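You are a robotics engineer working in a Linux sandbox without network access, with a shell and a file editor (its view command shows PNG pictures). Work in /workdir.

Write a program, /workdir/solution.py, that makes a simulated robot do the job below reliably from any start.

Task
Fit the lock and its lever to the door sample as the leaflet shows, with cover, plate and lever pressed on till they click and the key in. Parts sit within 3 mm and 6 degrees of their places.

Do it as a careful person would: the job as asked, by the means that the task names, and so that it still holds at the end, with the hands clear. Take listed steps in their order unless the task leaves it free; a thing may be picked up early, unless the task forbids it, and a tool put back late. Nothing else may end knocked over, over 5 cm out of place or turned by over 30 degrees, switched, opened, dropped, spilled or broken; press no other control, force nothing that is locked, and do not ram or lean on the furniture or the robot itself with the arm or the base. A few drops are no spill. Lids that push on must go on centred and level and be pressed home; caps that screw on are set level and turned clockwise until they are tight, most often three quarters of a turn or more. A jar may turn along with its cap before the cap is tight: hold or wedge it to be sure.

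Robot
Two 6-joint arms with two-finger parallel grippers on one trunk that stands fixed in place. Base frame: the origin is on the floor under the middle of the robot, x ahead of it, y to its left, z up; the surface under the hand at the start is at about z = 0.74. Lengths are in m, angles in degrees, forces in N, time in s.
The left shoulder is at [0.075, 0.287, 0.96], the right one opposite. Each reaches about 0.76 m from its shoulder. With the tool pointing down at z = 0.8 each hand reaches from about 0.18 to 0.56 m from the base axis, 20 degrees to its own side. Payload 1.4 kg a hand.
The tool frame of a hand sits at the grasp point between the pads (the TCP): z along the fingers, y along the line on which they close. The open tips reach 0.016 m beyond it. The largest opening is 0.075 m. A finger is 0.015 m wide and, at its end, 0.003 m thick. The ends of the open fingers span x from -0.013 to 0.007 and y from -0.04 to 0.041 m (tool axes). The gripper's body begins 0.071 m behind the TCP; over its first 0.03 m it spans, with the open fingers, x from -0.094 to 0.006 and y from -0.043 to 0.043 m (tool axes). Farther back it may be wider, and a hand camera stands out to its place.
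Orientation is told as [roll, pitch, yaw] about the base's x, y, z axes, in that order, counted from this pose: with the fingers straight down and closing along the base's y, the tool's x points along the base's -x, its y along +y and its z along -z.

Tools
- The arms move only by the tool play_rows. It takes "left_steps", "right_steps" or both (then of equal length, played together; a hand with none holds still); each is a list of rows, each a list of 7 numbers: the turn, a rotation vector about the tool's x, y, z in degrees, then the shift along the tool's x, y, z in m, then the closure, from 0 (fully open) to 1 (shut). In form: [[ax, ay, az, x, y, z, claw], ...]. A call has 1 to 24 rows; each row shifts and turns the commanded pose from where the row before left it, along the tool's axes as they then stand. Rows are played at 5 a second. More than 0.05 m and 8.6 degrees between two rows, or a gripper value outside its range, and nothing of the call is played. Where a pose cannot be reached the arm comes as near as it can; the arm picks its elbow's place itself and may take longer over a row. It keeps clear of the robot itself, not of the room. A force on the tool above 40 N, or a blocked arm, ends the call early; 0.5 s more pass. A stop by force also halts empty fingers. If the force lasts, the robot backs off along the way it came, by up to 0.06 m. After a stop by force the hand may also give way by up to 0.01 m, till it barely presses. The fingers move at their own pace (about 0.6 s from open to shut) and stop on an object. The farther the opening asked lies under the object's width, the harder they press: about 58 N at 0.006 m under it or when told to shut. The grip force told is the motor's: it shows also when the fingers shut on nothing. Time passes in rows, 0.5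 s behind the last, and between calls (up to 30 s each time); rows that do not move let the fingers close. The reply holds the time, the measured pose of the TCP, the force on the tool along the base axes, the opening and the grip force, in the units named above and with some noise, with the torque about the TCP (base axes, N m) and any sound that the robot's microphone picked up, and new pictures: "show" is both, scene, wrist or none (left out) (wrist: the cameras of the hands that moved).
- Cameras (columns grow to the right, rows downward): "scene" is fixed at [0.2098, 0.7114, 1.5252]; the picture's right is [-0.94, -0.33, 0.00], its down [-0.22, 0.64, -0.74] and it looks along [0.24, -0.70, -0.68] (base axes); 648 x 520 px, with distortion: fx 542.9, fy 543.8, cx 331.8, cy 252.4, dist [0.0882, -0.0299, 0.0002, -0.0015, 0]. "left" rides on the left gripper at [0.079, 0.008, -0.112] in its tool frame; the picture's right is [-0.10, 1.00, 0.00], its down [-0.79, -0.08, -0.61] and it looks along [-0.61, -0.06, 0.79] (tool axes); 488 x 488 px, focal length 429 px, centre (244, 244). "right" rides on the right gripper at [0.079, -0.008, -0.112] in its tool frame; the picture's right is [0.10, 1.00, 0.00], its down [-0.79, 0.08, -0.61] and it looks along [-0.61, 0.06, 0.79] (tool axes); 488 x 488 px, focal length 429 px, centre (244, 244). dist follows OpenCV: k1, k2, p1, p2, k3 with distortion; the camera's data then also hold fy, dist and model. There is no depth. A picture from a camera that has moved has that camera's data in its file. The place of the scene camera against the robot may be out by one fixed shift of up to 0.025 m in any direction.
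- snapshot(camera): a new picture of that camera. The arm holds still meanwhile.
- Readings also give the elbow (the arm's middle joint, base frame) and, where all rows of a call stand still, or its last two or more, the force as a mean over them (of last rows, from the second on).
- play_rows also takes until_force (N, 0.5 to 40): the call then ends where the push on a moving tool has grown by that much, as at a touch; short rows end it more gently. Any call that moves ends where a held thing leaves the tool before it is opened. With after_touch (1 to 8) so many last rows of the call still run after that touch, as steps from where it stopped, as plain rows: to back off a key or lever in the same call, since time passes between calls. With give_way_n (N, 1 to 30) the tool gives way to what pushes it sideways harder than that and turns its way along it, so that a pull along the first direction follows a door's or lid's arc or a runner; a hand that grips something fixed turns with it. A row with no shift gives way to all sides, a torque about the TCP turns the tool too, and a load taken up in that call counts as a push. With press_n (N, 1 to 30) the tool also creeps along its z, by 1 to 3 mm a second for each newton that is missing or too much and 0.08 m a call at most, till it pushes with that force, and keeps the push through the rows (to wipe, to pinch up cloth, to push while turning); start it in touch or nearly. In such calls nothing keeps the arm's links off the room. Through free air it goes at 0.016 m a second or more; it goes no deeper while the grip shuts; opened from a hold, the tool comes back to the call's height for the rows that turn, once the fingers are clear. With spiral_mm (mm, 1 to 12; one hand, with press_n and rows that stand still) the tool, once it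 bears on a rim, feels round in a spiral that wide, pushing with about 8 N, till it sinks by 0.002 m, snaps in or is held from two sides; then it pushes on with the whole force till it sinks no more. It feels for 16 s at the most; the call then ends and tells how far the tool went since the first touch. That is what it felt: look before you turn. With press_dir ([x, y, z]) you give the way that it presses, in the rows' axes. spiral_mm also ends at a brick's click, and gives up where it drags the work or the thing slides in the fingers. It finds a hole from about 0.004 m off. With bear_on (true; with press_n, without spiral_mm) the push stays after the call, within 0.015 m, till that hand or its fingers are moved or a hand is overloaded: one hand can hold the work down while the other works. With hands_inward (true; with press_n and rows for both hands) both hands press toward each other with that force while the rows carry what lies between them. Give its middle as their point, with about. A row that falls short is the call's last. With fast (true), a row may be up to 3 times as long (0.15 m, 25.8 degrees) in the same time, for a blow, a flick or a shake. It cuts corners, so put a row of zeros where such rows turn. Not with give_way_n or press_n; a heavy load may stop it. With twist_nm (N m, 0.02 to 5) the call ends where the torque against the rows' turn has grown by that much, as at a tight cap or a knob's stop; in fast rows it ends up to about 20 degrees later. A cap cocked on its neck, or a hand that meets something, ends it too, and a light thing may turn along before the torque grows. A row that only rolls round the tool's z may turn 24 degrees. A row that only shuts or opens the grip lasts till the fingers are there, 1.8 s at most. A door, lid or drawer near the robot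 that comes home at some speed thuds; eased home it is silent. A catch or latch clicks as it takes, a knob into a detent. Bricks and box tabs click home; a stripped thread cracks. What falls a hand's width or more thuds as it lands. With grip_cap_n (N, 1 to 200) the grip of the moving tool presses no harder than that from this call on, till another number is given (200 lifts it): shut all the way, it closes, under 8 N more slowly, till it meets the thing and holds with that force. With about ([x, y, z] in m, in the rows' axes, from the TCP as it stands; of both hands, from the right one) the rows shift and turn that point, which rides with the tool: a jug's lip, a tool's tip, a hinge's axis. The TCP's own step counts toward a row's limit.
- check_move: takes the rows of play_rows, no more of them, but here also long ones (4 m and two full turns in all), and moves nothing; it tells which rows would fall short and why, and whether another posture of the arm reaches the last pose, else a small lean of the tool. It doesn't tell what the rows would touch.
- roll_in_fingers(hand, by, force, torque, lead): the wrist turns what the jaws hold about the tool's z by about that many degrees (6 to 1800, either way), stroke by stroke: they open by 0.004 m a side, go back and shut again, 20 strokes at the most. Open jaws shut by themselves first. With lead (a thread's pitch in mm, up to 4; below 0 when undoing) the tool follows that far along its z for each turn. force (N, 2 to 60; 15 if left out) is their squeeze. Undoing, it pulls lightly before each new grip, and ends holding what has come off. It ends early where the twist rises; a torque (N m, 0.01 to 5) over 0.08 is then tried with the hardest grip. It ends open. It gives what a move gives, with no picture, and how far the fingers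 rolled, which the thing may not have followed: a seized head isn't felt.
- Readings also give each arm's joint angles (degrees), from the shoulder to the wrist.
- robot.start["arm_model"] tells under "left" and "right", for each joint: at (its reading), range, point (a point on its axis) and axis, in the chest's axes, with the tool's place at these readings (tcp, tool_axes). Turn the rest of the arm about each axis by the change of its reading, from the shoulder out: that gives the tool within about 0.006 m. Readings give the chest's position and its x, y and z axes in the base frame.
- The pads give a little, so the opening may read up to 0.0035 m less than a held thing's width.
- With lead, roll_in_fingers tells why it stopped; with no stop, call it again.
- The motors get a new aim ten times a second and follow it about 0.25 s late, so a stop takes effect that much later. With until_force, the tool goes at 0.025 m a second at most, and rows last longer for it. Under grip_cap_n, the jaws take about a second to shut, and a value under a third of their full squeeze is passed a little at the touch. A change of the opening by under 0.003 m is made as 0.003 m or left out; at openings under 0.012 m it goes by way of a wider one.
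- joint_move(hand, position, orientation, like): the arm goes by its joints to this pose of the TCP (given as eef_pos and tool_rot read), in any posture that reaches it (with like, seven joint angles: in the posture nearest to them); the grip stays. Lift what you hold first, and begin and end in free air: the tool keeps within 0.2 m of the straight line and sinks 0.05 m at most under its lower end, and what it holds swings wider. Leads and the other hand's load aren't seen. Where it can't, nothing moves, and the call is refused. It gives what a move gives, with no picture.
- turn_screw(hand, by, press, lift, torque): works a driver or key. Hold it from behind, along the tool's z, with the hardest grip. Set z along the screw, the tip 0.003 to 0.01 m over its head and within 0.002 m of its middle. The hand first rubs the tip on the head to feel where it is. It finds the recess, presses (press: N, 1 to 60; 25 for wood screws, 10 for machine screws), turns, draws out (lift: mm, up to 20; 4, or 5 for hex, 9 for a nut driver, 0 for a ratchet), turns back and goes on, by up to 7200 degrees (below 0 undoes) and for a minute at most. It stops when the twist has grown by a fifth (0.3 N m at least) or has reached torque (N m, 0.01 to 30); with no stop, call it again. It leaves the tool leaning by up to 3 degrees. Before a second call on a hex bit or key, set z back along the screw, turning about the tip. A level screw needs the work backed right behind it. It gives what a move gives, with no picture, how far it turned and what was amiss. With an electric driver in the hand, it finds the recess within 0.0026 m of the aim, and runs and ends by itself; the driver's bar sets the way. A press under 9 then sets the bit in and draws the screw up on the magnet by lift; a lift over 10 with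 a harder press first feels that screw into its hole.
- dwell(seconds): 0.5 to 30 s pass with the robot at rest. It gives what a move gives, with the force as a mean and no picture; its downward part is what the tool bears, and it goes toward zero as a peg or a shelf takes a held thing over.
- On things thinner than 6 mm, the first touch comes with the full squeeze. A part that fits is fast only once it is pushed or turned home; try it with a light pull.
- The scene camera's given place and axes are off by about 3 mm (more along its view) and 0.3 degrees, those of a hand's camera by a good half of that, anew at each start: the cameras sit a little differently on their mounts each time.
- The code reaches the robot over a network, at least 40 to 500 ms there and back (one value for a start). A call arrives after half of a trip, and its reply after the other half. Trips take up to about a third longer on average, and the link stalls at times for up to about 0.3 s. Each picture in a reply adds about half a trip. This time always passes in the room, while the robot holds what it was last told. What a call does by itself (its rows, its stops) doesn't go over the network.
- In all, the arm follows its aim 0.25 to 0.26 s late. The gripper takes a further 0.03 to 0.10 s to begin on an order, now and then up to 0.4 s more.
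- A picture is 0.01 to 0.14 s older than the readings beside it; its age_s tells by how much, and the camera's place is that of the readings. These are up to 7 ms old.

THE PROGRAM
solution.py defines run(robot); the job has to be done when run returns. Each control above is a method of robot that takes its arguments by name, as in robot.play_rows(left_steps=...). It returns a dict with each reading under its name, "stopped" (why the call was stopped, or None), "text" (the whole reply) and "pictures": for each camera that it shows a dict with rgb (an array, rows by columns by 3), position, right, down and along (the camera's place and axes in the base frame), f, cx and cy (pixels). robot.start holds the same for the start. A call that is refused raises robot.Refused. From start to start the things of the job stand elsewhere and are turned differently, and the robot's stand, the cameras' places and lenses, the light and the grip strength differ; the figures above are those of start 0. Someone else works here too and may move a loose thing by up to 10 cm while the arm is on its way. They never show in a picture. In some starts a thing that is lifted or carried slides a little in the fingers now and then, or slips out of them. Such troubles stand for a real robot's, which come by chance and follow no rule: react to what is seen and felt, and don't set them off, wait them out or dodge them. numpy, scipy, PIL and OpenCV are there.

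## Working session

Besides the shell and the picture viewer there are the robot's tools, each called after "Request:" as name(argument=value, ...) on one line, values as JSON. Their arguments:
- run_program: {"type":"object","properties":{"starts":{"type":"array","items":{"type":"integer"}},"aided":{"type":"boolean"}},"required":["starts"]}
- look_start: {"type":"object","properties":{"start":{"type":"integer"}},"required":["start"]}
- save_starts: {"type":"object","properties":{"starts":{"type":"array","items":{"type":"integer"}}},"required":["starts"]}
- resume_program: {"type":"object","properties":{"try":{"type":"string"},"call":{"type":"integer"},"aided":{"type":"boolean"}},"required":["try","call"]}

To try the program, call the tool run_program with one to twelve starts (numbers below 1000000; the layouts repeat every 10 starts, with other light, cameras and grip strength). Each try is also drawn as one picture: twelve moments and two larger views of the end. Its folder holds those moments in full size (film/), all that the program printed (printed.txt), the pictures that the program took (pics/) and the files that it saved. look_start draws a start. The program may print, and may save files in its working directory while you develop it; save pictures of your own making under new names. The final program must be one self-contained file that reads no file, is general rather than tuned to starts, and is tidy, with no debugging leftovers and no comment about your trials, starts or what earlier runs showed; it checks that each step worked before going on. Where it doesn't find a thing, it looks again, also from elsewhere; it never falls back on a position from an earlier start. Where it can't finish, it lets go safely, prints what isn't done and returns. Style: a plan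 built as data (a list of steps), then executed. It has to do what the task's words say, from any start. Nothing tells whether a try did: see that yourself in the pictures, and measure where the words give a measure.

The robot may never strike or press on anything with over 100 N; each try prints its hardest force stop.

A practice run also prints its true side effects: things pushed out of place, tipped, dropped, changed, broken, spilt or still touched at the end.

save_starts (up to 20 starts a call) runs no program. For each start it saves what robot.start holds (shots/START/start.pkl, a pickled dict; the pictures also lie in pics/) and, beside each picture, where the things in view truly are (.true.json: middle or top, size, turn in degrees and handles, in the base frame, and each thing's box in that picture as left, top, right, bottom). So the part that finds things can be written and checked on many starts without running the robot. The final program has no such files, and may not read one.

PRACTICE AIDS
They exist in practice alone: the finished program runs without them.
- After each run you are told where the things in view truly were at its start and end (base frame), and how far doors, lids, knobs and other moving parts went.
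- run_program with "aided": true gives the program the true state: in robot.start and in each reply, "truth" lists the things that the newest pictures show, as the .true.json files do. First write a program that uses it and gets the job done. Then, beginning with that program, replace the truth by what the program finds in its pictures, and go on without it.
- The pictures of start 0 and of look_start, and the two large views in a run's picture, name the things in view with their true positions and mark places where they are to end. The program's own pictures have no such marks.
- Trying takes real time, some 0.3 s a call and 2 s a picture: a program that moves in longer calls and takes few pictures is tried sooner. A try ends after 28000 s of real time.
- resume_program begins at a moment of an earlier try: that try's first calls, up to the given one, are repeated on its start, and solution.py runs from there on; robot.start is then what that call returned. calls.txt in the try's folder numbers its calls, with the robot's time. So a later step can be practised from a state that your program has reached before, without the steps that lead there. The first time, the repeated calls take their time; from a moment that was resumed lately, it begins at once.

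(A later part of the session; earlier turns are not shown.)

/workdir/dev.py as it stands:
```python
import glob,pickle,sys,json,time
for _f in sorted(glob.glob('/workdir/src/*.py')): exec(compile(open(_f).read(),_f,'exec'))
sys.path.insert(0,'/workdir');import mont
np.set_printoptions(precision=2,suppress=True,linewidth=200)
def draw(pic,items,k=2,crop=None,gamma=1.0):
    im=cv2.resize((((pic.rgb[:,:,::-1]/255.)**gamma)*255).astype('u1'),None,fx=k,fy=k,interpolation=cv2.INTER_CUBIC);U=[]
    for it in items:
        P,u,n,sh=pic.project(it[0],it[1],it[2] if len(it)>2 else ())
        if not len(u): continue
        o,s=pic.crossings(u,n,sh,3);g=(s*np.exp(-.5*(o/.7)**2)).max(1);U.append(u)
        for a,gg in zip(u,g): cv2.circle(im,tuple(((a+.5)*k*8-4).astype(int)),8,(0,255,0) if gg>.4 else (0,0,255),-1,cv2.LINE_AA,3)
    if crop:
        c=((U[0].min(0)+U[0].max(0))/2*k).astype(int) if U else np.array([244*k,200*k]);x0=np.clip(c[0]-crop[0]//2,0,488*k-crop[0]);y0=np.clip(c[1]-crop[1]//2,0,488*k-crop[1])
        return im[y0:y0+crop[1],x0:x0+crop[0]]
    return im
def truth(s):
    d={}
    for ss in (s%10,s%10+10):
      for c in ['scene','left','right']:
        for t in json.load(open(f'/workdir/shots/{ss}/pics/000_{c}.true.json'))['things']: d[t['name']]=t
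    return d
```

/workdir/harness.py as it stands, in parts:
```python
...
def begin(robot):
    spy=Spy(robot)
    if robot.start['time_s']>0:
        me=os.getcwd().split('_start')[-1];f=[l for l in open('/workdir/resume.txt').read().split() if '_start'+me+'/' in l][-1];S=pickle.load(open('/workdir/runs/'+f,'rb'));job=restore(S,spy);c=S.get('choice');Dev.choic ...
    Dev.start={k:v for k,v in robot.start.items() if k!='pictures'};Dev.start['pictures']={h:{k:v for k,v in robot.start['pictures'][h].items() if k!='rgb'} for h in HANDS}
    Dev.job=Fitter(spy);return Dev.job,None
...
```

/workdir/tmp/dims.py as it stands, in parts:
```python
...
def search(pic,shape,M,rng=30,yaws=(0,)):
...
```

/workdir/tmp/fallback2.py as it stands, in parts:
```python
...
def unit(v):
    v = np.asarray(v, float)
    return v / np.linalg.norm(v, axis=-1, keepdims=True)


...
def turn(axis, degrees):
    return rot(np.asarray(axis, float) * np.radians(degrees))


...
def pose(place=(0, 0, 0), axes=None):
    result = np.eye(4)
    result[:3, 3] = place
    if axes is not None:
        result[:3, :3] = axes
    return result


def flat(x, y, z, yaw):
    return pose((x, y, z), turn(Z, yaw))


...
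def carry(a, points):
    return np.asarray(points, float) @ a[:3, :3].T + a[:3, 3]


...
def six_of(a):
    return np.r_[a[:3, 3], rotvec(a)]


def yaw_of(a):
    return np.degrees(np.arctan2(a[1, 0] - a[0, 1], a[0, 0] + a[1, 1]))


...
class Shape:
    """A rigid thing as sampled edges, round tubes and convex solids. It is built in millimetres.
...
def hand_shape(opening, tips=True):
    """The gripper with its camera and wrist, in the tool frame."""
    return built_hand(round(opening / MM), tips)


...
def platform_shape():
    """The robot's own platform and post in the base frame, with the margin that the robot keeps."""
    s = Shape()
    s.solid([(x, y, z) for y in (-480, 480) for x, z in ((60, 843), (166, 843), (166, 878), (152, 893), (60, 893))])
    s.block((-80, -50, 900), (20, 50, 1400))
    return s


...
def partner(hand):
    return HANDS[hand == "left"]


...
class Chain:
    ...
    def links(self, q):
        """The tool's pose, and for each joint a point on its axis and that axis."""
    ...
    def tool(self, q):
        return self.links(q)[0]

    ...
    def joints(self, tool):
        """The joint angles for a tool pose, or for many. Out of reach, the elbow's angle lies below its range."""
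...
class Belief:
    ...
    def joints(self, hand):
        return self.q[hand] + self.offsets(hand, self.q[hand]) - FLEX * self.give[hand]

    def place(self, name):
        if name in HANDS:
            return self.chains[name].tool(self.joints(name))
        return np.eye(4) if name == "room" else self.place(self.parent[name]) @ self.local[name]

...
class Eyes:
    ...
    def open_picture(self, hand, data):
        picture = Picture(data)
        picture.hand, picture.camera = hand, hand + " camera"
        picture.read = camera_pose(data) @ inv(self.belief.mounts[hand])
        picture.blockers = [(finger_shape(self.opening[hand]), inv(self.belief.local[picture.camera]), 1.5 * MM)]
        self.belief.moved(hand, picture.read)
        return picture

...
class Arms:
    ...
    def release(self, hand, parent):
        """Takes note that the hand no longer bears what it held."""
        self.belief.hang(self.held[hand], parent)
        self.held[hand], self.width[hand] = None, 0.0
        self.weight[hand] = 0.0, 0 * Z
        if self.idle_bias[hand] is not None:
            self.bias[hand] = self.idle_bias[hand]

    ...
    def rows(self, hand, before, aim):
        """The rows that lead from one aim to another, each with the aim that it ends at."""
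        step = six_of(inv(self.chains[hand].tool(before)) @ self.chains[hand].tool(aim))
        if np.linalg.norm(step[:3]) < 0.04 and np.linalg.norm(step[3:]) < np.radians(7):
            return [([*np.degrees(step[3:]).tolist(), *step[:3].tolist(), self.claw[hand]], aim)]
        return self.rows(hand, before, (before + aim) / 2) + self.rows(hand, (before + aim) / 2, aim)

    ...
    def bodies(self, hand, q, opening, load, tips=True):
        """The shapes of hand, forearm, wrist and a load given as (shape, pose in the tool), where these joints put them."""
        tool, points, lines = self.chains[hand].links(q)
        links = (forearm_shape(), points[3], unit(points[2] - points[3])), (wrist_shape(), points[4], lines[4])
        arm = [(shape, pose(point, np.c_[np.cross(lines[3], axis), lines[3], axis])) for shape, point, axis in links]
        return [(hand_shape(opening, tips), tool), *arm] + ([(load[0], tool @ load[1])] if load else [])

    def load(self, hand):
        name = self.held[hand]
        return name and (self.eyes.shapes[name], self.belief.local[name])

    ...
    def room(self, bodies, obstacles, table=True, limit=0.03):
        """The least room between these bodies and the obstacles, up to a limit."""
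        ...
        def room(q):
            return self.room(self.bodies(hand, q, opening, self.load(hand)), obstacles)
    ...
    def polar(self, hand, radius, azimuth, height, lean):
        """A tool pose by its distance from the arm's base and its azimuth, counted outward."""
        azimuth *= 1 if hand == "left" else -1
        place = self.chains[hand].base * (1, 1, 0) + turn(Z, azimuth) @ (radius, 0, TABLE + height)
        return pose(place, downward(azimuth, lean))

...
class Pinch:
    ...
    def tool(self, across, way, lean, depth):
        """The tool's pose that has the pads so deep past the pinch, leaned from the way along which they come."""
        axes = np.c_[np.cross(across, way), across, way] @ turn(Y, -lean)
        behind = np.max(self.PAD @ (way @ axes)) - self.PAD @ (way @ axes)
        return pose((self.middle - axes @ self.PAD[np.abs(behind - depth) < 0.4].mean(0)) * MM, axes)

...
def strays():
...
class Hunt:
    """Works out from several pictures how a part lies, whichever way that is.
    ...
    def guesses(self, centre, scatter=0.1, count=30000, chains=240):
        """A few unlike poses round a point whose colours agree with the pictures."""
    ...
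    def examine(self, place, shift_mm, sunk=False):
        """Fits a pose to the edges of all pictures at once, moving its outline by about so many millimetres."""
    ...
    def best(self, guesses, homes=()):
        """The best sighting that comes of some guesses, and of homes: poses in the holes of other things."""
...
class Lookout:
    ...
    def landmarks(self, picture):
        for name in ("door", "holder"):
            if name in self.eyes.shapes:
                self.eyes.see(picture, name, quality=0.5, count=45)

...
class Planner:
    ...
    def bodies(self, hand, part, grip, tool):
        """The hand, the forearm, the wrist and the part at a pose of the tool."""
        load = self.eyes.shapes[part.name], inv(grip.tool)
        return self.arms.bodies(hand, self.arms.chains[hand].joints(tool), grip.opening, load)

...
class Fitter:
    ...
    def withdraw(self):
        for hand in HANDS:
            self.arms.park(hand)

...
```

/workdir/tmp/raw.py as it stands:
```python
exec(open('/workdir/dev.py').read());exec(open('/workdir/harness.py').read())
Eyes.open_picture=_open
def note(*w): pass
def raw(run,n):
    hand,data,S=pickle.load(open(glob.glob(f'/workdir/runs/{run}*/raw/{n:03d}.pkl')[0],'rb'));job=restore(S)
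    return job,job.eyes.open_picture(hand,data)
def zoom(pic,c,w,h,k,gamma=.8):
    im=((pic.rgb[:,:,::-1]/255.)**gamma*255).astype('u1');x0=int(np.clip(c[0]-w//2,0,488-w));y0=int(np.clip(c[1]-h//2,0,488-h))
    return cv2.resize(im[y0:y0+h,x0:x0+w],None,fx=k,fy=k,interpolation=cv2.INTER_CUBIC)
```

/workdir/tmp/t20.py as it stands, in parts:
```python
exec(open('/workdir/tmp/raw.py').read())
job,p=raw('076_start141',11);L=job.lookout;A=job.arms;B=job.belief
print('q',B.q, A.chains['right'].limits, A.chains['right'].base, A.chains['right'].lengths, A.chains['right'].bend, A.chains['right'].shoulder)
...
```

View /workdir/tmp/m.png

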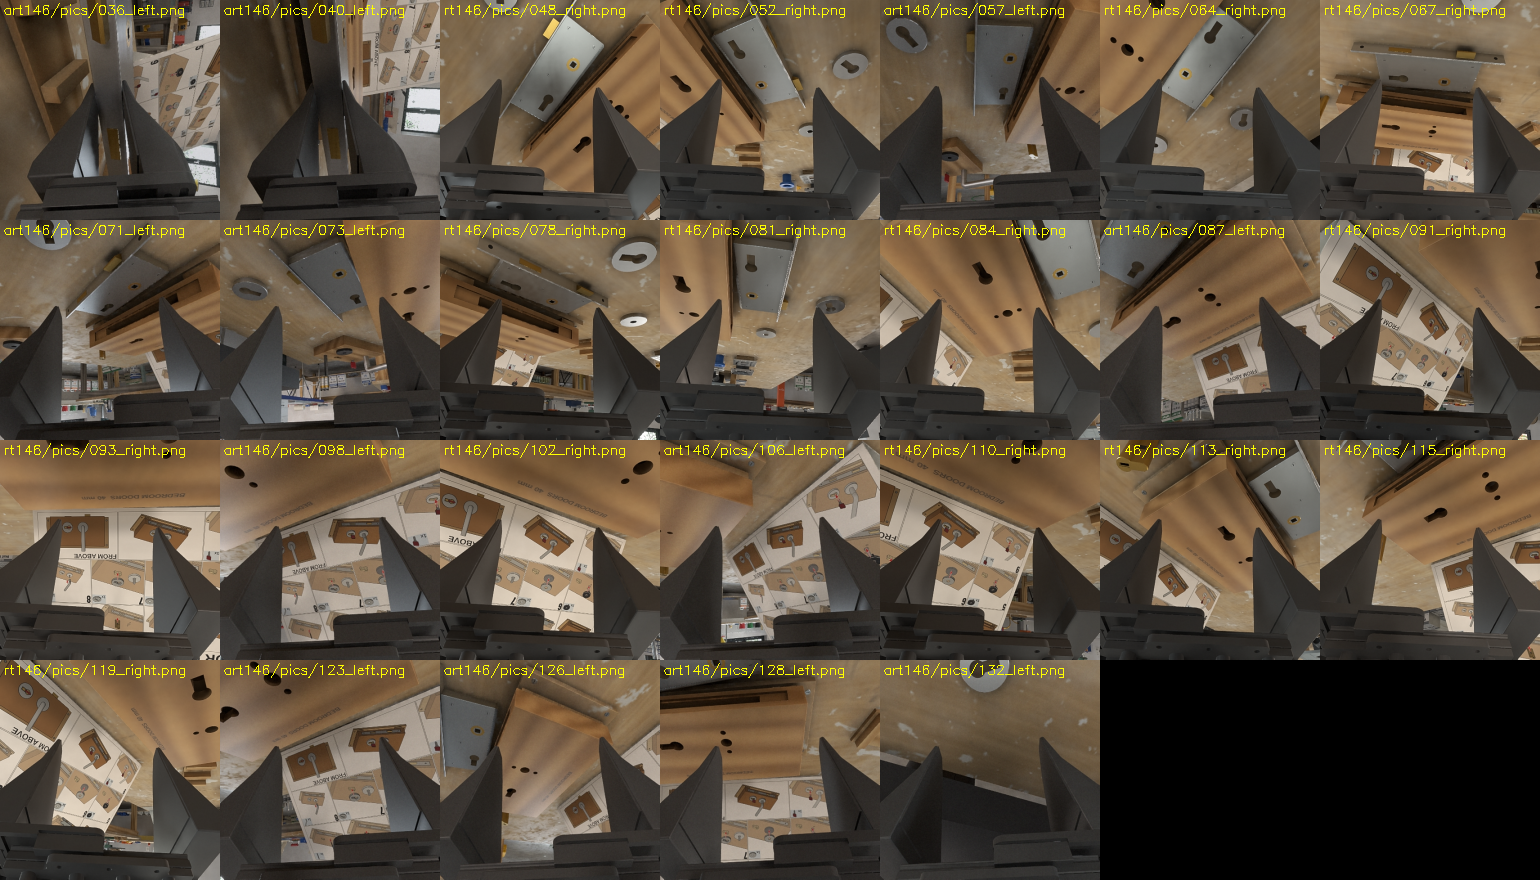

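```bash
cd /workdir && sed -n 120,207p src/e_belief.py; cat src/f_eyes.py; grep -n "CHECKPOINT\|pic" runs/076_start146/log.txt | head -30 | cut -c1-120; cat runs/075_start146/pics/048_right.json
```

```text
        self.cov = np.pad(self.cov, (0, len(cov)))
        self.cov[self.slot[name], self.slot[name]] = cov

    def put(self, name, parent, local, cov):
        """Forgets what was known of a thing and sets it anew."""
        if name not in self.slot:
            self.extend(name, cov)
        rows = self.slot[name]
        self.cov[rows], self.cov[:, rows] = 0, 0
        self.cov[rows, rows] = cov
        self.parent[name], self.local[name] = parent, local

    def loosen(self, name, cov):
        self.cov[self.slot[name], self.slot[name]] += cov

    def hang(self, name, parent):
        """Gives a thing another parent where it stands."""
        self.local[name], slopes = self.between(parent, name)
        change = np.eye(len(self.cov))
        change[self.slot[name]] = slopes
        self.cov = change @ self.cov @ change.T
        self.parent[name] = parent

    def moved(self, hand, read, trail=0.0):
        """Takes in a new reading of the tool's pose; `trail` tells from which side the joints came."""
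        q, before = self.chains[hand].joints(read), self.q[hand]
        q = np.clip(np.where(np.abs(q - before) > 1, q - trail, before), q - self.BACKLASH, q + self.BACKLASH)
        way = np.abs(q - before).max()
        keep = np.exp(-(way / 25) ** 0.7) if way > 0.1 else 1.0
        scale = np.ones(len(self.cov))
        scale[self.slot[hand]][6:] = keep
        self.cov *= np.outer(scale, scale)
        self.loosen(hand, np.diag(np.r_[self.PASSING ** 2 * way / 400, self.PASSING ** 2 * (1 - keep ** 2)]))
        self.errors[hand][6:] *= keep
        self.q[hand] = q

    def offsets(self, hand, q):
        """True less read joint angles in degrees, for an unloaded arm at about these joints."""
        return np.degrees(self.errors[hand][:6] + self.errors[hand][6:] + FLEX * self.chains[hand].own_weight(q) / STIFFNESS)

    def joints(self, hand):
        return self.q[hand] + self.offsets(hand, self.q[hand]) - FLEX * self.give[hand]

    def place(self, name):
        if name in HANDS:
            return self.chains[name].tool(self.joints(name))
        return np.eye(4) if name == "room" else self.place(self.parent[name]) @ self.local[name]

    def slopes(self, name):
        result = np.zeros((6, len(self.cov)))
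        if name in HANDS:
            result[:, self.slot[name]] = np.tile(self.chains[name].slopes(self.joints(name)), 2)
        elif name != "room":
            result = adjoint(inv(self.local[name])) @ self.slopes(self.parent[name])
            result[:, self.slot[name]] += np.eye(6)
        return result

    def between(self, frame, name):
        """A thing's pose in another's frame, and its slopes with respect to the filter's state."""
        place = inv(self.place(frame)) @ self.place(name)
        return place, self.slopes(name) - adjoint(inv(place)) @ self.slopes(frame)

    def expect(self, frame, name):
        place, slopes = self.between(frame, name)
        return place, slopes @ self.cov @ slopes.T

    def learn(self, frame, name, place, information, pull=np.zeros(6)):
        """Takes in a measured pose of a thing in a frame; `pull` is the evidence's slope at that pose."""
        total = np.zeros(len(self.cov))
        for _ in range(3):
            now, slopes = self.between(frame, name)
            gain = self.cov @ slopes.T @ np.linalg.inv(np.eye(6) + information @ slopes @ self.cov @ slopes.T)
            step = gain @ (pull + information @ (six_of(inv(now) @ place) + slopes @ total)) - total
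            total += step
            for key, rows in self.slot.items():
                if key in HANDS:
                    self.errors[key] += step[rows]
                else:
                    self.local[key] = self.local[key] @ nudge(step[rows])
        self.cov -= gain @ information @ slopes @ self.cov
        self.cov = (self.cov + self.cov.T) / 2

    def surprise(self, frame, name, fit):
        """The squared number of standard deviations by which a fit departs from what was expected."""
        now, cov = self.expect(frame, name)
        pull = fit.pull + fit.information @ six_of(inv(now) @ fit.place)
        information = fit.information + np.linalg.inv(spread(300, 100))
        return pull @ np.linalg.solve(information + information @ cov @ information, pull)


# ---------------------------------------------------------------- finding and following things

class Kind:
    """A thing that rests on the table: its shape and height, and how it is looked for."""

    def __init__(self, shape, height, yaws=(0,), step=0.002, paint="any", probes=((0, 0, 0),), least=(0.6, 90)):
        self.shape, self.resting, self.yaws, self.step = shape, pose(height * MM * Z), yaws, step
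        self.paint, self.probes, self.least = paint, np.array(probes) * MM, least


def kinds():
    ring = [(21, 0, 0), (0, 21, 0), (-21, 0, 0), (0, -21, 0)]
    return {
        "door": Kind(door_with_mortise(), 65.5, range(-20, 21, 4), 0.004, least=(0.6, 250)),
        "holder": Kind(holder_shape(), 30, range(-48, 49, 4), 0.004, least=(0.6, 150)),
        "lock": Kind(lock_shape(), 31, range(-48, 49, 4), 0.004, "grey", [(-10, -35, 7)], (0.6, 220)),
        "cylinder": Kind(cylinder_shape(), 68, range(0, 360, 20), 0.002, "brass", [(0, 0, -5), (0, 0, -30)], (0.56, 100)),
        "plate": Kind(plate_shape(), 8.9, range(0, 360, 20), 0.002, "grey", ring, (0.7, 110)),
        "cover": Kind(cover_shape(), 8.9, (0,), 0.002, "grey", ring, (0.68, 90)),
    }


BENCH = (0.16, 0.78, -0.64, 0.64)
LOOKALIKES = {"spindle": [pose(-slide * MM * Z) for slide in (0, 4, 6, 8, 10, 12, 14)],
              "rose": [flat(0, 0, 0, wrap(spin, 180)) for spin in range(0, 180, 5)]}


class Eyes:
    """Fits the things' shapes to the hand cameras' pictures and keeps the belief up to date."""

    def __init__(self, start):
        self.belief = Belief(start)
        self.kinds = kinds()
        self.shapes = {}
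        self.opening = {hand: start[hand + "_gripper_width"] for hand in HANDS}
        self.belief.put("table", "room", pose(TABLE * Z), spread((0, 0, 3), (0.3, 0.8, 0)))
        self.add("platform", platform_shape(), "room", np.eye(4), spread(0, 0))

    def open_picture(self, hand, data):
        picture = Picture(data)
        picture.hand, picture.camera = hand, hand + " camera"
        picture.read = camera_pose(data) @ inv(self.belief.mounts[hand])
        picture.blockers = [(finger_shape(self.opening[hand]), inv(self.belief.local[picture.camera]), 1.5 * MM)]
        self.belief.moved(hand, picture.read)
        return picture

    def blockers(self, picture, name):
        back, other = inv(self.belief.place(picture.camera)), partner(picture.hand)
        found = [(shape, back @ self.belief.place(key), -0.6 * MM) for key, shape in self.shapes.items() if key != name]
        return found + [(hand_shape(self.opening[other]), back @ self.belief.place(other), 2 * MM)]

    def see_fingers(self, picture):
        """Learns from the fingers' edges how the camera sits on its hand."""
        shape = finger_shape(self.opening[picture.hand])
        shape.solids = []
        blockers, picture.blockers = picture.blockers, []
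        expected, cov = self.belief.expect(picture.camera, picture.hand)
        fit = fit_near(picture, shape, expected, 2 * cov + spread(0.3, 0.05), tries=8)
        picture.blockers = blockers
        if fit.good(0.68):
            self.belief.learn(picture.camera, picture.hand, fit.place, fit.information, fit.pull)
        return fit

    def see(self, picture, name, doubts=(spread(0.5, 0.3),), quality=0.45, count=30):
        """Fits a thing near where it is believed to be, with growing doubts about that.

        Gives the fit, or None if the thing isn't seen there.
        """
        expected, cov = self.belief.expect(picture.camera, name)
        shape, blockers = self.shapes[name], self.blockers(picture, name)
        if len(picture.project(shape, expected, blockers)[0]) < 0.8 * count:
            return None
        fit, doubt = fit_near(picture, shape, expected, 2 * cov + doubts[0], blockers), doubts[0]
        for wider in doubts[1:]:
            if not fit.good(0.68, count / 2):
                other = fit_near(picture, shape, expected, 2 * cov + wider, blockers, 7)
                if other.merit - 0.3 * max(fit.count - other.count, 0) > fit.merit + 5 + 0.055 * fit.count:
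                    fit, doubt = other, wider
        surprise = self.belief.surprise(picture.camera, name, fit)
        note(picture, name, fit, surprise)
        if not fit.good(quality, count):
            return None
        if surprise > 30 or doubt is not doubts[0]:
            self.belief.loosen(name, doubt)
        self.belief.learn(picture.camera, name, fit.place, fit.information, fit.pull)
        return fit

    def see_lookalikes(self, picture, name):
        """Tries one by one the poses in which a thing looks much the same, and takes one that fits clearly better."""
        expected, blockers = self.belief.between(picture.camera, name)[0], self.blockers(picture, name)
        moves, doubt = LOOKALIKES[name], spread(0.6, (1, 1, 2))
        merits = [refine(picture, self.shapes[name], expected @ move, expected @ move, np.linalg.inv(doubt), blockers, 3.0).merit
                  for move in moves]
        if max(merits) > merits[0] + 2.5:
            note("LOOKALIKE", name, np.argmax(merits), max(merits) - merits[0])
            self.belief.local[name] = self.belief.local[name] @ moves[np.argmax(merits)]
            self.belief.loosen(name, 4 * doubt)
            self.see(picture, name)

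    def candidates(self, picture, name, area=BENCH):
        """Fits of a thing at the likeliest places on the table, best first."""
        kind = self.kinds[name]
        table, cov = self.belief.expect(picture.camera, "table")
        found = []
        for place in sweep(picture, inv(table), kind, area):
            spin = 0.5 * (kind.yaws[1] - kind.yaws[0]) if len(kind.yaws) > 1 else 0.1
            slopes = adjoint(inv(place))
            slopes[[0, 1, 5]] = 0
            doubt = slopes @ cov @ slopes.T + spread((kind.step / MM, kind.step / MM, 1), (0.3, 0.3, spin))
            doubt += np.linalg.norm(doubt[2, 2]) * np.diag([0.5, 0.5, 0, 0, 0, 0])
            found.append(fit_near(picture, kind.shape, table @ place, doubt, self.blockers(picture, name)))
        found.sort(key=lambda fit: -fit.quality * min(1, fit.count / 80))
        if found and found[0].good(0.35):
            doubt = spread(1.5, (1, 1, spin / 2) if kind.step > 0.003 else (0.2, 0.2, spin / 2))
            again = fit_near(picture, kind.shape, found[0].place, doubt, self.blockers(picture, name), tries=6)
            if again.quality > found[0].quality + 0.02:
                found[0] = again
        return found

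    def convincing(self, name, fit, lenience=0.0):
        quality, count = self.kinds[name].least
        return fit.good(quality - lenience, count) and (name == "cylinder" or (fit.holes or 0) > 0.66 - lenience)

    def add(self, name, shape, parent, local, cov):
        self.belief.put(name, parent, local, cov)
        self.shapes[name] = shape

    def settle(self, picture, name, fit):
        """Takes a fit as the first sight of a thing that rests on the table."""
        kind = self.kinds[name]
        place = self.belief.between("table", picture.camera)[0] @ fit.place
        resting = flat(*place[:2, 3], 0, yaw_of(place)) @ kind.resting
        self.add(name, kind.shape, "table", resting, spread((40, 40, 1.5 if name == "door" else 0.4), (0.1, 0.1, 5)))
        self.belief.learn(picture.camera, name, fit.place, fit.information, fit.pull)


def note(*what):
    pass
1: 10.2   pic 1 r lock 0.74/314/0.80 s-1 NEW
2: 27.8   pic 2 r door 0.86/309/0.94 s1 [-0.8  2.6 -0.1 -0.1  0.1 -0.1]
3: 27.8   pic 2 r lock 0.72/304/0.55 s3 [ 1.   2.3 -1.5  0.3  0.1  0. ]
4: 38.7   pic 3 r door 0.72/80 s2 [-1.6 -0.8 -1.7 -0.4 -0.   0.2]
5: 38.7   pic 3 r cylinder 0.75/217/0.93 s-1 NEW
6: 48.0   pic 4 r door 0.92/118/0.94 s1 [ 0.7 -0.1  1.1 -0.  -0.  -0. ]
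7: 48.0   pic 4 r holder 0.76/267/0.91 s-1 NEW
8: 48.0   pic 4 r cylinder 0.79/156/0.94 s2 [-0.5  0.8 -0.8  0.1  0.1  0.5]
9: 57.6   pic 5 r door 0.89/237/0.91 s1 [ 0.4  0.4  1.2  0.2 -0.2  0.1]
10: 57.6   pic 5 r plate 0.84/168/0.90 s-1 NEW
11: 67.3   pic 6 l cylinder 0.57/186/0.25 s1 [ 0.3  0.3 -0.3 -0.1 -0.2 -0.4]
12: 72.6   pic 7 l door 0.83/440/0.91 s2 [-1.4 -0.1 -1.5  0.1  0.1  0.1]
13: 77.4   pic 8 l lock 0.67/457/0.80 s7 [ 3.4  2.2 -3.6 -0.2 -0.2 -0.3]
14: 81.0   pic 9 l lock 0.69/358/0.71 s4 [ 2.5  2.  -0.8  0.   0.  -0.3]
15: 81.0   pic 9 l cover 0.79/137/0.95 s-1 NEW
17: 83.5 CHECKPOINT 22 survey
19: 94.2   pic 10 l door 0.85/80 s2 [ 1.7  0.4  1.3 -0.1  0.2  0.2]
20: 94.2   pic 10 l lock 0.73/311/0.85 s3 [ 2.6 -1.4 -1.1 -0.2  0.1 -0.4]
21: 96.8   pic 11 l lock 0.70/338/0.85 s3 [-0.9 -0.9 -1.1 -0.1  0.1  0. ]
24:101.5   pic 12 l lock 0.70/289/0.88 s2 [-0.6  0.1 -0.1 -0.  -0.   0.1]
27:106.2   pic 13 l lock 0.63/196 s1 [ 1.7 -0.6  0.3  0.1 -0.1 -0.5]
30:108.5 CHECKPOINT 35 held lock
33:121.0   pic 14 l door 0.63/101/0.86 s5 [-0.9  2.2 -1.2  0.2 -0.1  0.1]
34:121.0   pic 14 l rest 0.43/78 s462 [-20.8   6.4  -1.   -0.1   0.   -2.7]
35:125.7   pic 15 l door 0.71/63 s4 [-1.2 -1.7 -0.4  0.   0.2 -0.1]
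36:125.7   pic 15 l rest 0.53/214 s777 [-21.6   8.4  -1.9  -0.   -0.2  -1.9]
37:129.2   pic 16 l door 0.74/82/0.87 s5 [-0.3 -1.6 -1.1 -0.3 -0.1 -0.2]
38:129.2   pic 16 l rest 0.46/198 s1256 [-20.3   9.5  -1.5  -0.1  -0.   -2.9]
41:135.6 CHECKPOINT 45 found lock
43:141.3   pic 17 l door 0.85/52 s2 [-0.2  1.  -0.5  0.1 -0.1  0. ]
{"position": [0.3714, -0.0088, 1.0638], "right": [0.769, 0.6392, 0.0083], "down": [0.5816, -0.7049, 0.406], "along": [0.2654, -0.3073, -0.9139], "f": 429.2, "cx": 244.0, "cy": 244.0, "age_s": 0.023}
```

```bash
cd /workdir && cat > tmp/t21.py <<'EOF'
import sys,json
exec(open('/workdir/tmp/raw.py').read())
job,p=raw('076_start146',13);L=job.lookout;A=job.arms;B=job.belief;E=job.eyes
A.release('left','table');E.shapes.pop('lock');E.opening={h:.075 for h in HANDS}
def note(*w): pass
stray=job.strays['lock'];H=Hunt(E,'lock',stray,0.68);kept=[];target=np.array([.43,-.05,.02])
files=[f for f in sorted(glob.glob('runs/075_start146/pics/*.json')) if 48<=int(f.split('/')[-1][:3])<=84]
for k,f in enumerate(files):
    d=json.load(open(f));d={a:np.array(b) if isinstance(b,list) else b for a,b in d.items()};d['rgb']=cv2.imread(f[:-4]+'png')[:,:,::-1].copy()
    h=f.split('_')[-1][:-5];B.q[partner(h)]=A.chains[partner(h)].joints(A.polar(partner(h),*A.HOME));B.give={x:np.zeros(6) for x in HANDS}
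    p=E.open_picture(h,d);L.landmarks(p);H.add(p)
    if k>=2 and k%2==0:
        s=H.best(H.guesses(target)+kept);kept=[s.place]
        print(f[-14:],carry(s.place,stray.shape.middle)/MM,s.place[2,:3],yaw_of(s.place),'merit %.0f q %.2f clear %d afloat %.1f'%(s.merit,s.quality,s.clear,s.afloat/MM),[(x.count,round(x.quality,2)) for x in s.fits])
        true=flat(0,0,0,6)@pose(axes=turn(Y,2))@pose(-stray.shape.middle);true[:3,3]+=(.426+.0,-.054,.009)
        s=H.examine(true,4);s=H.examine(s.place,2)
        print('   true:',carry(s.place,stray.shape.middle)/MM,s.place[2,:3],yaw_of(s.place),'merit %.0f q %.2f clear %d afloat %.1f'%(s.merit,s.quality,s.clear,s.afloat/MM),[(x.count,round(x.quality,2)) for x in s.fits],B.local['door'][:3,3])
EOF
python tmp/t21.py
```

```text
/057_left.json [425.59 -50.79   9.03] [-0.06 -0.    1.  ] 5.945808986625087 merit 250 q 0.74 clear 3 afloat -53.0 [(402, np.float64(0.74)), (439, np.float64(0.73)), (361, np.float64(0.74))]
   true: [425.59 -50.79   9.02] [-0.06 -0.    1.  ] 5.943271726764456 merit 250 q 0.73 clear 3 afloat -53.0 [(402, np.float64(0.74)), (439, np.float64(0.73)), (362, np.float64(0.74))] [ 0.53 -0.02  0.07]
067_right.json [425.63 -50.85   8.92] [-0.05 -0.    1.  ] 5.9257179919941345 merit 539 q 0.75 clear 5 afloat -53.0 [(402, np.float64(0.74)), (439, np.float64(0.73)), (368, np.float64(0.73)), (325, np.float64(0.83)), (441, np.float64(0.74))]
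   true: [425.63 -50.86   8.93] [-0.05 -0.    1.  ] 5.922302576846781 merit 537 q 0.75 clear 5 afloat -53.0 [(402, np.float64(0.74)), (439, np.float64(0.73)), (368, np.float64(0.73)), (325, np.float64(0.83)), (441, np.float64(0.74))] [ 0.53 -0.02  0.07]
/073_left.json [425.71 -50.91   8.7 ] [-0.04 -0.    1.  ] 5.919324557532901 merit 644 q 0.73 clear 6 afloat -52.8 [(439, np.float64(0.73)), (369, np.float64(0.73)), (325, np.float64(0.83)), (441, np.float64(0.74)), (474, np.float64(0.7)), (341, np.float64(0.69))]
   true: [425.71 -50.9    8.7 ] [-0.04 -0.    1.  ] 5.918310274839402 merit 645 q 0.73 clear 6 afloat -52.8 [(439, np.float64(0.73)), (369, np.float64(0.73)), (325, np.float64(0.83)), (441, np.float64(0.74)), (474, np.float64(0.7)), (341, np.float64(0.69))] [ 0.53 -0.02  0.07]
081_right.json [425.63 -50.94   8.88] [-0.04  0.    1.  ] 5.839833014426558 merit 814 q 0.75 clear 6 afloat -8.9 [(325, np.float64(0.83)), (441, np.float64(0.74)), (474, np.float64(0.7)), (341, np.float64(0.69)), (471, np.float64(0.75)), (347, np.float64(0.8))]
   true: [425.62 -50.94   8.87] [-0.04  0.    1.  ] 5.841721759441139 merit 814 q 0.75 clear 6 afloat -8.9 [(325, np.float64(0.83)), (441, np.float64(0.74)), (474, np.float64(0.7)), (341, np.float64(0.69)), (471, np.float64(0.75)), (347, np.float64(0.8))] [ 0.53 -0.02  0.07]
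```

```bash
cd /workdir && cat > solution.py <<'EOF'
exec(open('/workdir/dev.py').read());exec(open('/workdir/harness.py').read())
import re
def run(robot):
    job,tag=begin(robot);A=job.arms;B=job.belief
    me=int(os.getcwd().split('_start')[-1]);hand=HANDS[me%2];rng=np.random.default_rng(me);C=A.chains[hand]
    job.withdraw()
    out=[]
    q0=A.aim[hand].copy()
    while len(out)<450:
        q=np.array([rng.uniform(-75,75),rng.uniform(-75,30),rng.uniform(95,165),rng.uniform(-20,86),rng.uniform(35,145),rng.uniform(-115,115)])
        T=C.tool(q)
        if np.abs(C.joints(T)-q).max()>1: continue
        pl=A.room(A.bodies(hand,q,.075,None),[(platform_shape(),np.eye(4))],False,0.06)
        if pl<0.01 or T[2,3]<.78: continue
        way=np.linspace(q0,q,9);rows=[]
        for a,b in zip(way,way[1:]):
            s=six_of(inv(C.tool(a))@C.tool(b));rows.append([*np.degrees(s[3:]).tolist(),*s[:3].tolist(),0.0])
        try: r=robot.check_move(**{hand+'_steps':rows})
        except robot.Refused as e: out.append((hand,way,'REFUSED '+str(e)));continue
        out.append((hand,way,r['text']))
    pickle.dump(out,open('chk.pkl','wb'))
    for o in out[:4]: print(o[1][-1],o[2][:300])
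EOF
```

```text
(no output)
```

Request:
run_program(starts=[140,141])

```text
start 140: the program ran to its end; ended at 196 s after 452 calls; force stops 0; side effects: none; picture: runs/078_start140/film.png
truly, at the start (base frame, m): mortise lock middle [0.563, 0.301, 0.771], turned -96.0 degrees; lock cylinder middle [0.273, -0.304, 0.774], turned 177.0 degrees; square spindle middle [0.561, -0.259, 0.791], turned -92.0 degrees; handle rose middle [0.631, -0.276, 0.769], turned -92.0 degrees; door key middle [0.558, -0.394, 0.772], turned -92.0 degrees; rose cover middle [0.426, 0.177, 0.745], turned -34.0 degrees; keyhole plate middle [0.38, 0.016, 0.744], turned 170.0 degrees; door lever middle [0.675, -0.398, 0.798], turned -92.0 degrees
truly, at the end (base frame, m): mortise lock middle [0.563, 0.301, 0.771], turned -96.0 degrees; lock cylinder middle [0.273, -0.304, 0.774], turned 177.0 degrees; square spindle middle [0.561, -0.259, 0.791], turned -92.0 degrees; handle rose middle [0.631, -0.276, 0.769], turned -92.0 degrees; door key middle [0.558, -0.394, 0.772], turned -92.0 degrees; rose cover middle [0.426, 0.177, 0.745], turned -34.0 degrees; keyhole plate middle [0.38, 0.016, 0.744], turned 170.0 degrees; door lever middle [0.675, -0.398, 0.798], turned -92.0 degrees; drain grate middle [0.431, 0.485, 0.76], turned -90.0 degrees; grate rest middle [0.431, 0.485, 0.749], turned -90.0 degrees; dip tube middle [0.535, 0.482, 0.761], turned -90.0 degrees; lock rest middle [0.573, 0.3, 0.752], turned -96.0 degrees
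[ 25.14  -9.76 144.5    3.66 101.59  13.51] every row is in reach
[ -4.69 -51.99 106.77  83.87  46.08  48.17] every row is in reach
[-70.27 -31.82 134.18  -7.04  45.16 -81.43] every row is in reach
[-50.15 -74.45 149.43  32.97 129.75 -80.62] every row is in reach

start 141: the program ran to its end; ended at 33 s after 452 calls; force stops 0; side effects: none; picture: runs/078_start141/film.png
truly, at the start (base frame, m): mortise lock middle [0.623, 0.281, 0.771], turned -62.0 degrees; lock cylinder middle [0.251, -0.301, 0.774], turned -180.0 degrees; square spindle middle [0.43, -0.368, 0.791], turned -65.0 degrees; handle rose middle [0.5, -0.352, 0.769], turned -65.0 degrees; door key middle [0.487, -0.49, 0.772], turned -65.0 degrees; rose cover middle [0.338, -0.006, 0.745], turned 15.0 degrees; keyhole plate middle [0.376, 0.243, 0.744], turned 157.0 degrees; door lever middle [0.593, -0.441, 0.798], turned -65.0 degrees; fittings holder middle [0.498, -0.419, 0.768], turned -65.0 degrees
truly, at the end (base frame, m): mortise lock middle [0.623, 0.281, 0.771], turned -62.0 degrees; lock cylinder middle [0.251, -0.301, 0.774], turned -180.0 degrees; square spindle middle [0.43, -0.368, 0.791], turned -65.0 degrees; handle rose middle [0.5, -0.352, 0.769], turned -65.0 degrees; door key middle [0.487, -0.49, 0.772], turned -65.0 degrees; rose cover middle [0.338, -0.006, 0.745], turned 15.0 degrees; keyhole plate middle [0.376, 0.243, 0.744], turned 157.0 degrees; door lever middle [0.593, -0.441, 0.798], turned -65.0 degrees; drain grate middle [0.431, 0.485, 0.76], turned -90.0 degrees; grate rest middle [0.431, 0.485, 0.749], turned -90.0 degrees; fittings holder middle [0.498, -0.419, 0.768], turned -65.0 degrees; dip tube middle [0.535, 0.482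, 0.761], turned -90.0 degrees
[35.44 29.72 95.13 -0.8  94.36 23.08] every row is in reach
[-17.37 -44.1  132.41  62.37 115.91 -22.19] every row is in reach
[ 72.73 -44.49 122.46  79.9   58.41 -77.12] every row is in reach
[ 52.68  -0.85 104.48  79.39  75.84  40.67] every row is in reach
```

```bash
cd /workdir && cat > tmp/t22.py <<'EOF'
import re,collections
exec(open('/workdir/tmp/raw.py').read())
job,p=raw('076_start141',11);A=job.arms
D=[o for s in (140,141) for o in pickle.load(open(f'runs/078_start{s}/chk.pkl','rb'))]
print(collections.Counter(re.sub(r'[-\d.]+','#',t)[:150] for _,_,t in D).most_common(8))
for h,w,t in [d for d in D if 'body' in d[2]][:5]: print(h,w[-1],t[:400])
EOF
python tmp/t22.py
```

```text
[('every row is in reach', 869), ("left hand would fall short: row #, # (row #: the arm would meet the robot's body; short by # m and # degrees; no clear posture reaches the last pose f", 7), ("right hand would fall short: row #, # (row #: the arm would meet the robot's body; short by # m and # degrees; no clear posture reaches the last pose ", 6), ("left hand would fall short: row # (row #: the arm would meet the robot's body; short by # m and # degrees; no clear posture reaches the last pose from", 5), ("left hand would fall short: row #, #, # (row #: the arm would meet the robot's body; short by # m and # degrees; no clear posture reaches the last pos", 4), ("left hand would fall short: row #, #, #, # (row #: the arm would meet the robot's body; short by # m and # degrees; no clear posture reaches the last ", 2), ("right hand would fall short: row # (row #: the arm would meet the robot's body; short by # m and # degrees; no clear posture reaches the last pose fro", 2), ("left hand would fall short: row # (row #: the arm would meet the robot's body; short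 by # m and # degrees; another posture of the arm reaches the last", 1)]
left [-46.95 -69.83 160.85  62.24  40.22  17.12] left hand would fall short: row 6, 7, 8 (row 6: the arm would meet the robot's body; short by 0.007 m and 3.0 degrees; no clear posture reaches the last pose from here; it does with the tool turned by [2.0, 28.0, -12.0] degrees about the base axes)
left [-63.31 -48.08 150.03  39.04 114.18  18.71] left hand would fall short: row 7, 8 (row 7: the arm would meet the robot's body; short by 0.025 m and 10.0 degrees; no clear posture reaches the last pose from here; it does with the tool turned by [-15.0, -1.0, 1.0] degrees about the base axes)
left [ 27.74 -68.09 156.35  48.49 128.8   34.67] left hand would fall short: row 6, 7, 8 (row 6: the arm would meet the robot's body; short by 0.013 m and 7.0 degrees; no clear posture reaches the last pose from here; it does with the tool turned by [8.0, 3.0, 12.0] degrees about the base axes)
left [-29.3  -30.92 140.68  72.09 108.11 -46.2 ] left hand would fall short: row 8 (row 8: the arm would meet the robot's body; short by 0.004 m and 1.0 degrees; no clear posture reaches the last pose from here; it does with the tool turned by [-14.0, 4.0, 4.0] degrees about the base axes)
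left [  1.18 -43.23 157.89  30.97  64.61  -7.85] left hand would fall short: row 6, 7, 8 (row 6: the arm would meet the robot's body; short by 0.022 m and 6.0 degrees; no clear posture reaches the last pose from here; it does with the tool turned by [-12.0, 2.0, -9.0] degrees about the base axes)
```

```bash
cd /workdir && cat >> tmp/t22.py <<'EOF'
def rod(a,b,r):
    s=Shape();s.rod(a,b,r,outline=False);return s
base=rod((0,0,-70),(0,0,30),50);upper=rod((0,0,0),(0,0,260),35)
rows=[]
def gaps(h,q):
    C=A.chains[h];T,P,Ls=C.links(q);hs=hand_shape(.075)
    ax=unit(P[2]-P[1]);U=pose(P[1],np.c_[np.cross(Ls[1],ax),Ls[1],ax])
    return gap(hs,T,base,pose(C.base),.08)/MM,gap(hs,T,upper,U,.08)/MM,A.room(A.bodies(h,q,.075,None),[(platform_shape(),np.eye(4))],False,0.06)/MM
good=[];bad=[]
for h,w,t in D:
    if 'every' in t: good.append((*gaps(h,w[-1]),*w[-1]))
    else:
        k=int(re.search(r'row (\d)',t).group(1));bad.append((*gaps(h,w[k]),*w[k],float(re.search(r'short by ([\d.]+) m',t).group(1))/MM));good.append((*gaps(h,w[k-1]),*w[k-1]))
good=np.array(good);bad=np.array(bad)
print(np.round(bad[np.argsort(bad[:,:2].min(1))]).astype(int))
print(np.round(good[np.argsort(good[:,:2].min(1))][:25]).astype(int))
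print(gaps('right',np.array([25.27,-37.68,138.07,78.51,104.74,-66.57])),gaps('right',np.array([17.7,-73.8,130.2,85.3,100.9,-43.2])))
for h in HANDS: print(gaps(h,A.chains[h].joints(A.polar(h,*A.HOME))))
EOF
python tmp/t22.py | tail -62
```

```text
left [ 27.74 -68.09 156.35  48.49 128.8   34.67] left hand would fall short: row 6, 7, 8 (row 6: the arm would meet the robot's body; short by 0.013 m and 7.0 degrees; no clear posture reaches the last pose from here; it does with the tool turned by [8.0, 3.0, 12.0] degrees about the base axes)
left [-29.3  -30.92 140.68  72.09 108.11 -46.2 ] left hand would fall short: row 8 (row 8: the arm would meet the robot's body; short by 0.004 m and 1.0 degrees; no clear posture reaches the last pose from here; it does with the tool turned by [-14.0, 4.0, 4.0] degrees about the base axes)
left [  1.18 -43.23 157.89  30.97  64.61  -7.85] left hand would fall short: row 6, 7, 8 (row 6: the arm would meet the robot's body; short by 0.022 m and 6.0 degrees; no clear posture reaches the last pose from here; it does with the tool turned by [-12.0, 2.0, -9.0] degrees about the base axes)
[[  13  -15   23   48  -25  136   84  130   38    4]
 [ -10  -15   60   16  -54  143   57  119   26   13]
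 [   7  -13   60  -25  -49  137   71   50  -28    6]
 [  21  -12   37   46  -40  136   79  119   12   15]
 [ -11   -1   16   42  -58  147   83  130   58   16]
 [ -11   -5   26  -58  -43  144   45  111   16   25]
 [ -10   -7   48   -4  -35  144   44   71   -6   22]
 [  10   -8   45  -10  -61  135   81   99    6   12]
 [  -4   -8   19   23   -7  140   82  106 -108   16]
 [  32   -6   38   24  -44  135   74   86   -1    6]
 [  35   -6   32   62  -25  133   78  117    8    4]
 [  14   -5   50  -14  -47  133   82   96   -4    3]
 [   0   -5   17   56   -8  137   71  136   41    8]
 [  -4   -2   34    0  -22  143   82   65   51   28]
 [  23   -4   37  -25  -23  132   84  114   10   11]
 [   8   -3   29  -40  -55  147   67   53   13    7]
 [  19   -3   48  -53  -55  137   62   78  -10    4]
 [  -3    5   53   15  -61  132   85  107   64    9]
 [  14   -3   45   32  -44  137   59  102   -5    4]
 [   8   -2   51  -12  -42  131   85  101   -1   15]
 [  -2    4   37   40  -39  135   80  101   64   12]
 [   2    6   43   -5  -14  137   84   61   22   13]
 [   6    3   27   36  -28  146   75   44   13   27]
 [   3    7   50  -18  -40  138   81   76   78    3]
 [   4    8   39  -58  -50  139   71   89  -43    5]
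 [   4   12   54  -35  -65  153   27   51   -4    8]
 [   6   12   52   52  -57  148   70  136  -85    8]
 [   7   12   23  -29  -31  141   72  108  -46    4]
 [   7   10   34  -37  -40  151   30   49    0    9]
 [   7    7   54  -53  -27  131   83   97  -39   14]
 [  13   27   11  -28  -27  147   47  143   45   17]]
[[ -4   5  51 -34 -59 144  45 104  25]
 [ -2  12  43 -33 -56 146  77 139 -96]
 [ 20  -1  33 -37 -48 140  70  59  11]
 [ 20  -1  60 -19 -43 132  73  56 -24]
 [ 34  -1  46  42 -36 131  80 115  10]
 [ 14   0  60  10 -47 137  61 114  22]
 [  0  16  42  24 -69 136  85  60 -65]
 [ 28   1  30  37 -23 130  84 123  31]
 [  2   2  22  39 -52 141  83 124  50]
 [ 28   2  60 -21 -60 131  83 115  28]
 [ 24   2  55 -11 -54 130  82  98   5]
 [ 25   3  16  60  -3 129  82  71 -18]
 [ 11   3  28  29 -26 141  76  50  11]
 [  4  10  60 -33 -57 146  35  56  -4]
 [ 40   4  38  56 -23 130  79 113   7]
 [ 10   4  16   0  10 129  83  88   8]
 [ 27   4  60 -15 -42 129  82  95  -3]
 [ 44   4  49  23 -39 130  75  87  -1]
 [  8   5  33 -53 -39 139  50 108  14]
 [ 14   5  27  47  -9 133  73 130  36]
 [  6  12  42  -3 -20 137  82  69  44]
 [  6  15  60   6 -72 149  72  37  80]
 [ 23   6  60  -8 -37 127  85 100  -1]
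 [ 33   6  60 -49 -50 133  64  80  -9]
 [  7   7  49 -34 -36 145  38  55   0]]
(np.float64(8.553759742544221), np.float64(12.510804164313216), np.float64(44.37467195692886)) (np.float64(1.0128719038237712), np.float64(13.205491631927753), 60.0)
(80.0, np.float64(41.282041220924604), 60.0)
(80.0, np.float64(41.1853319999721), 60.0)
```

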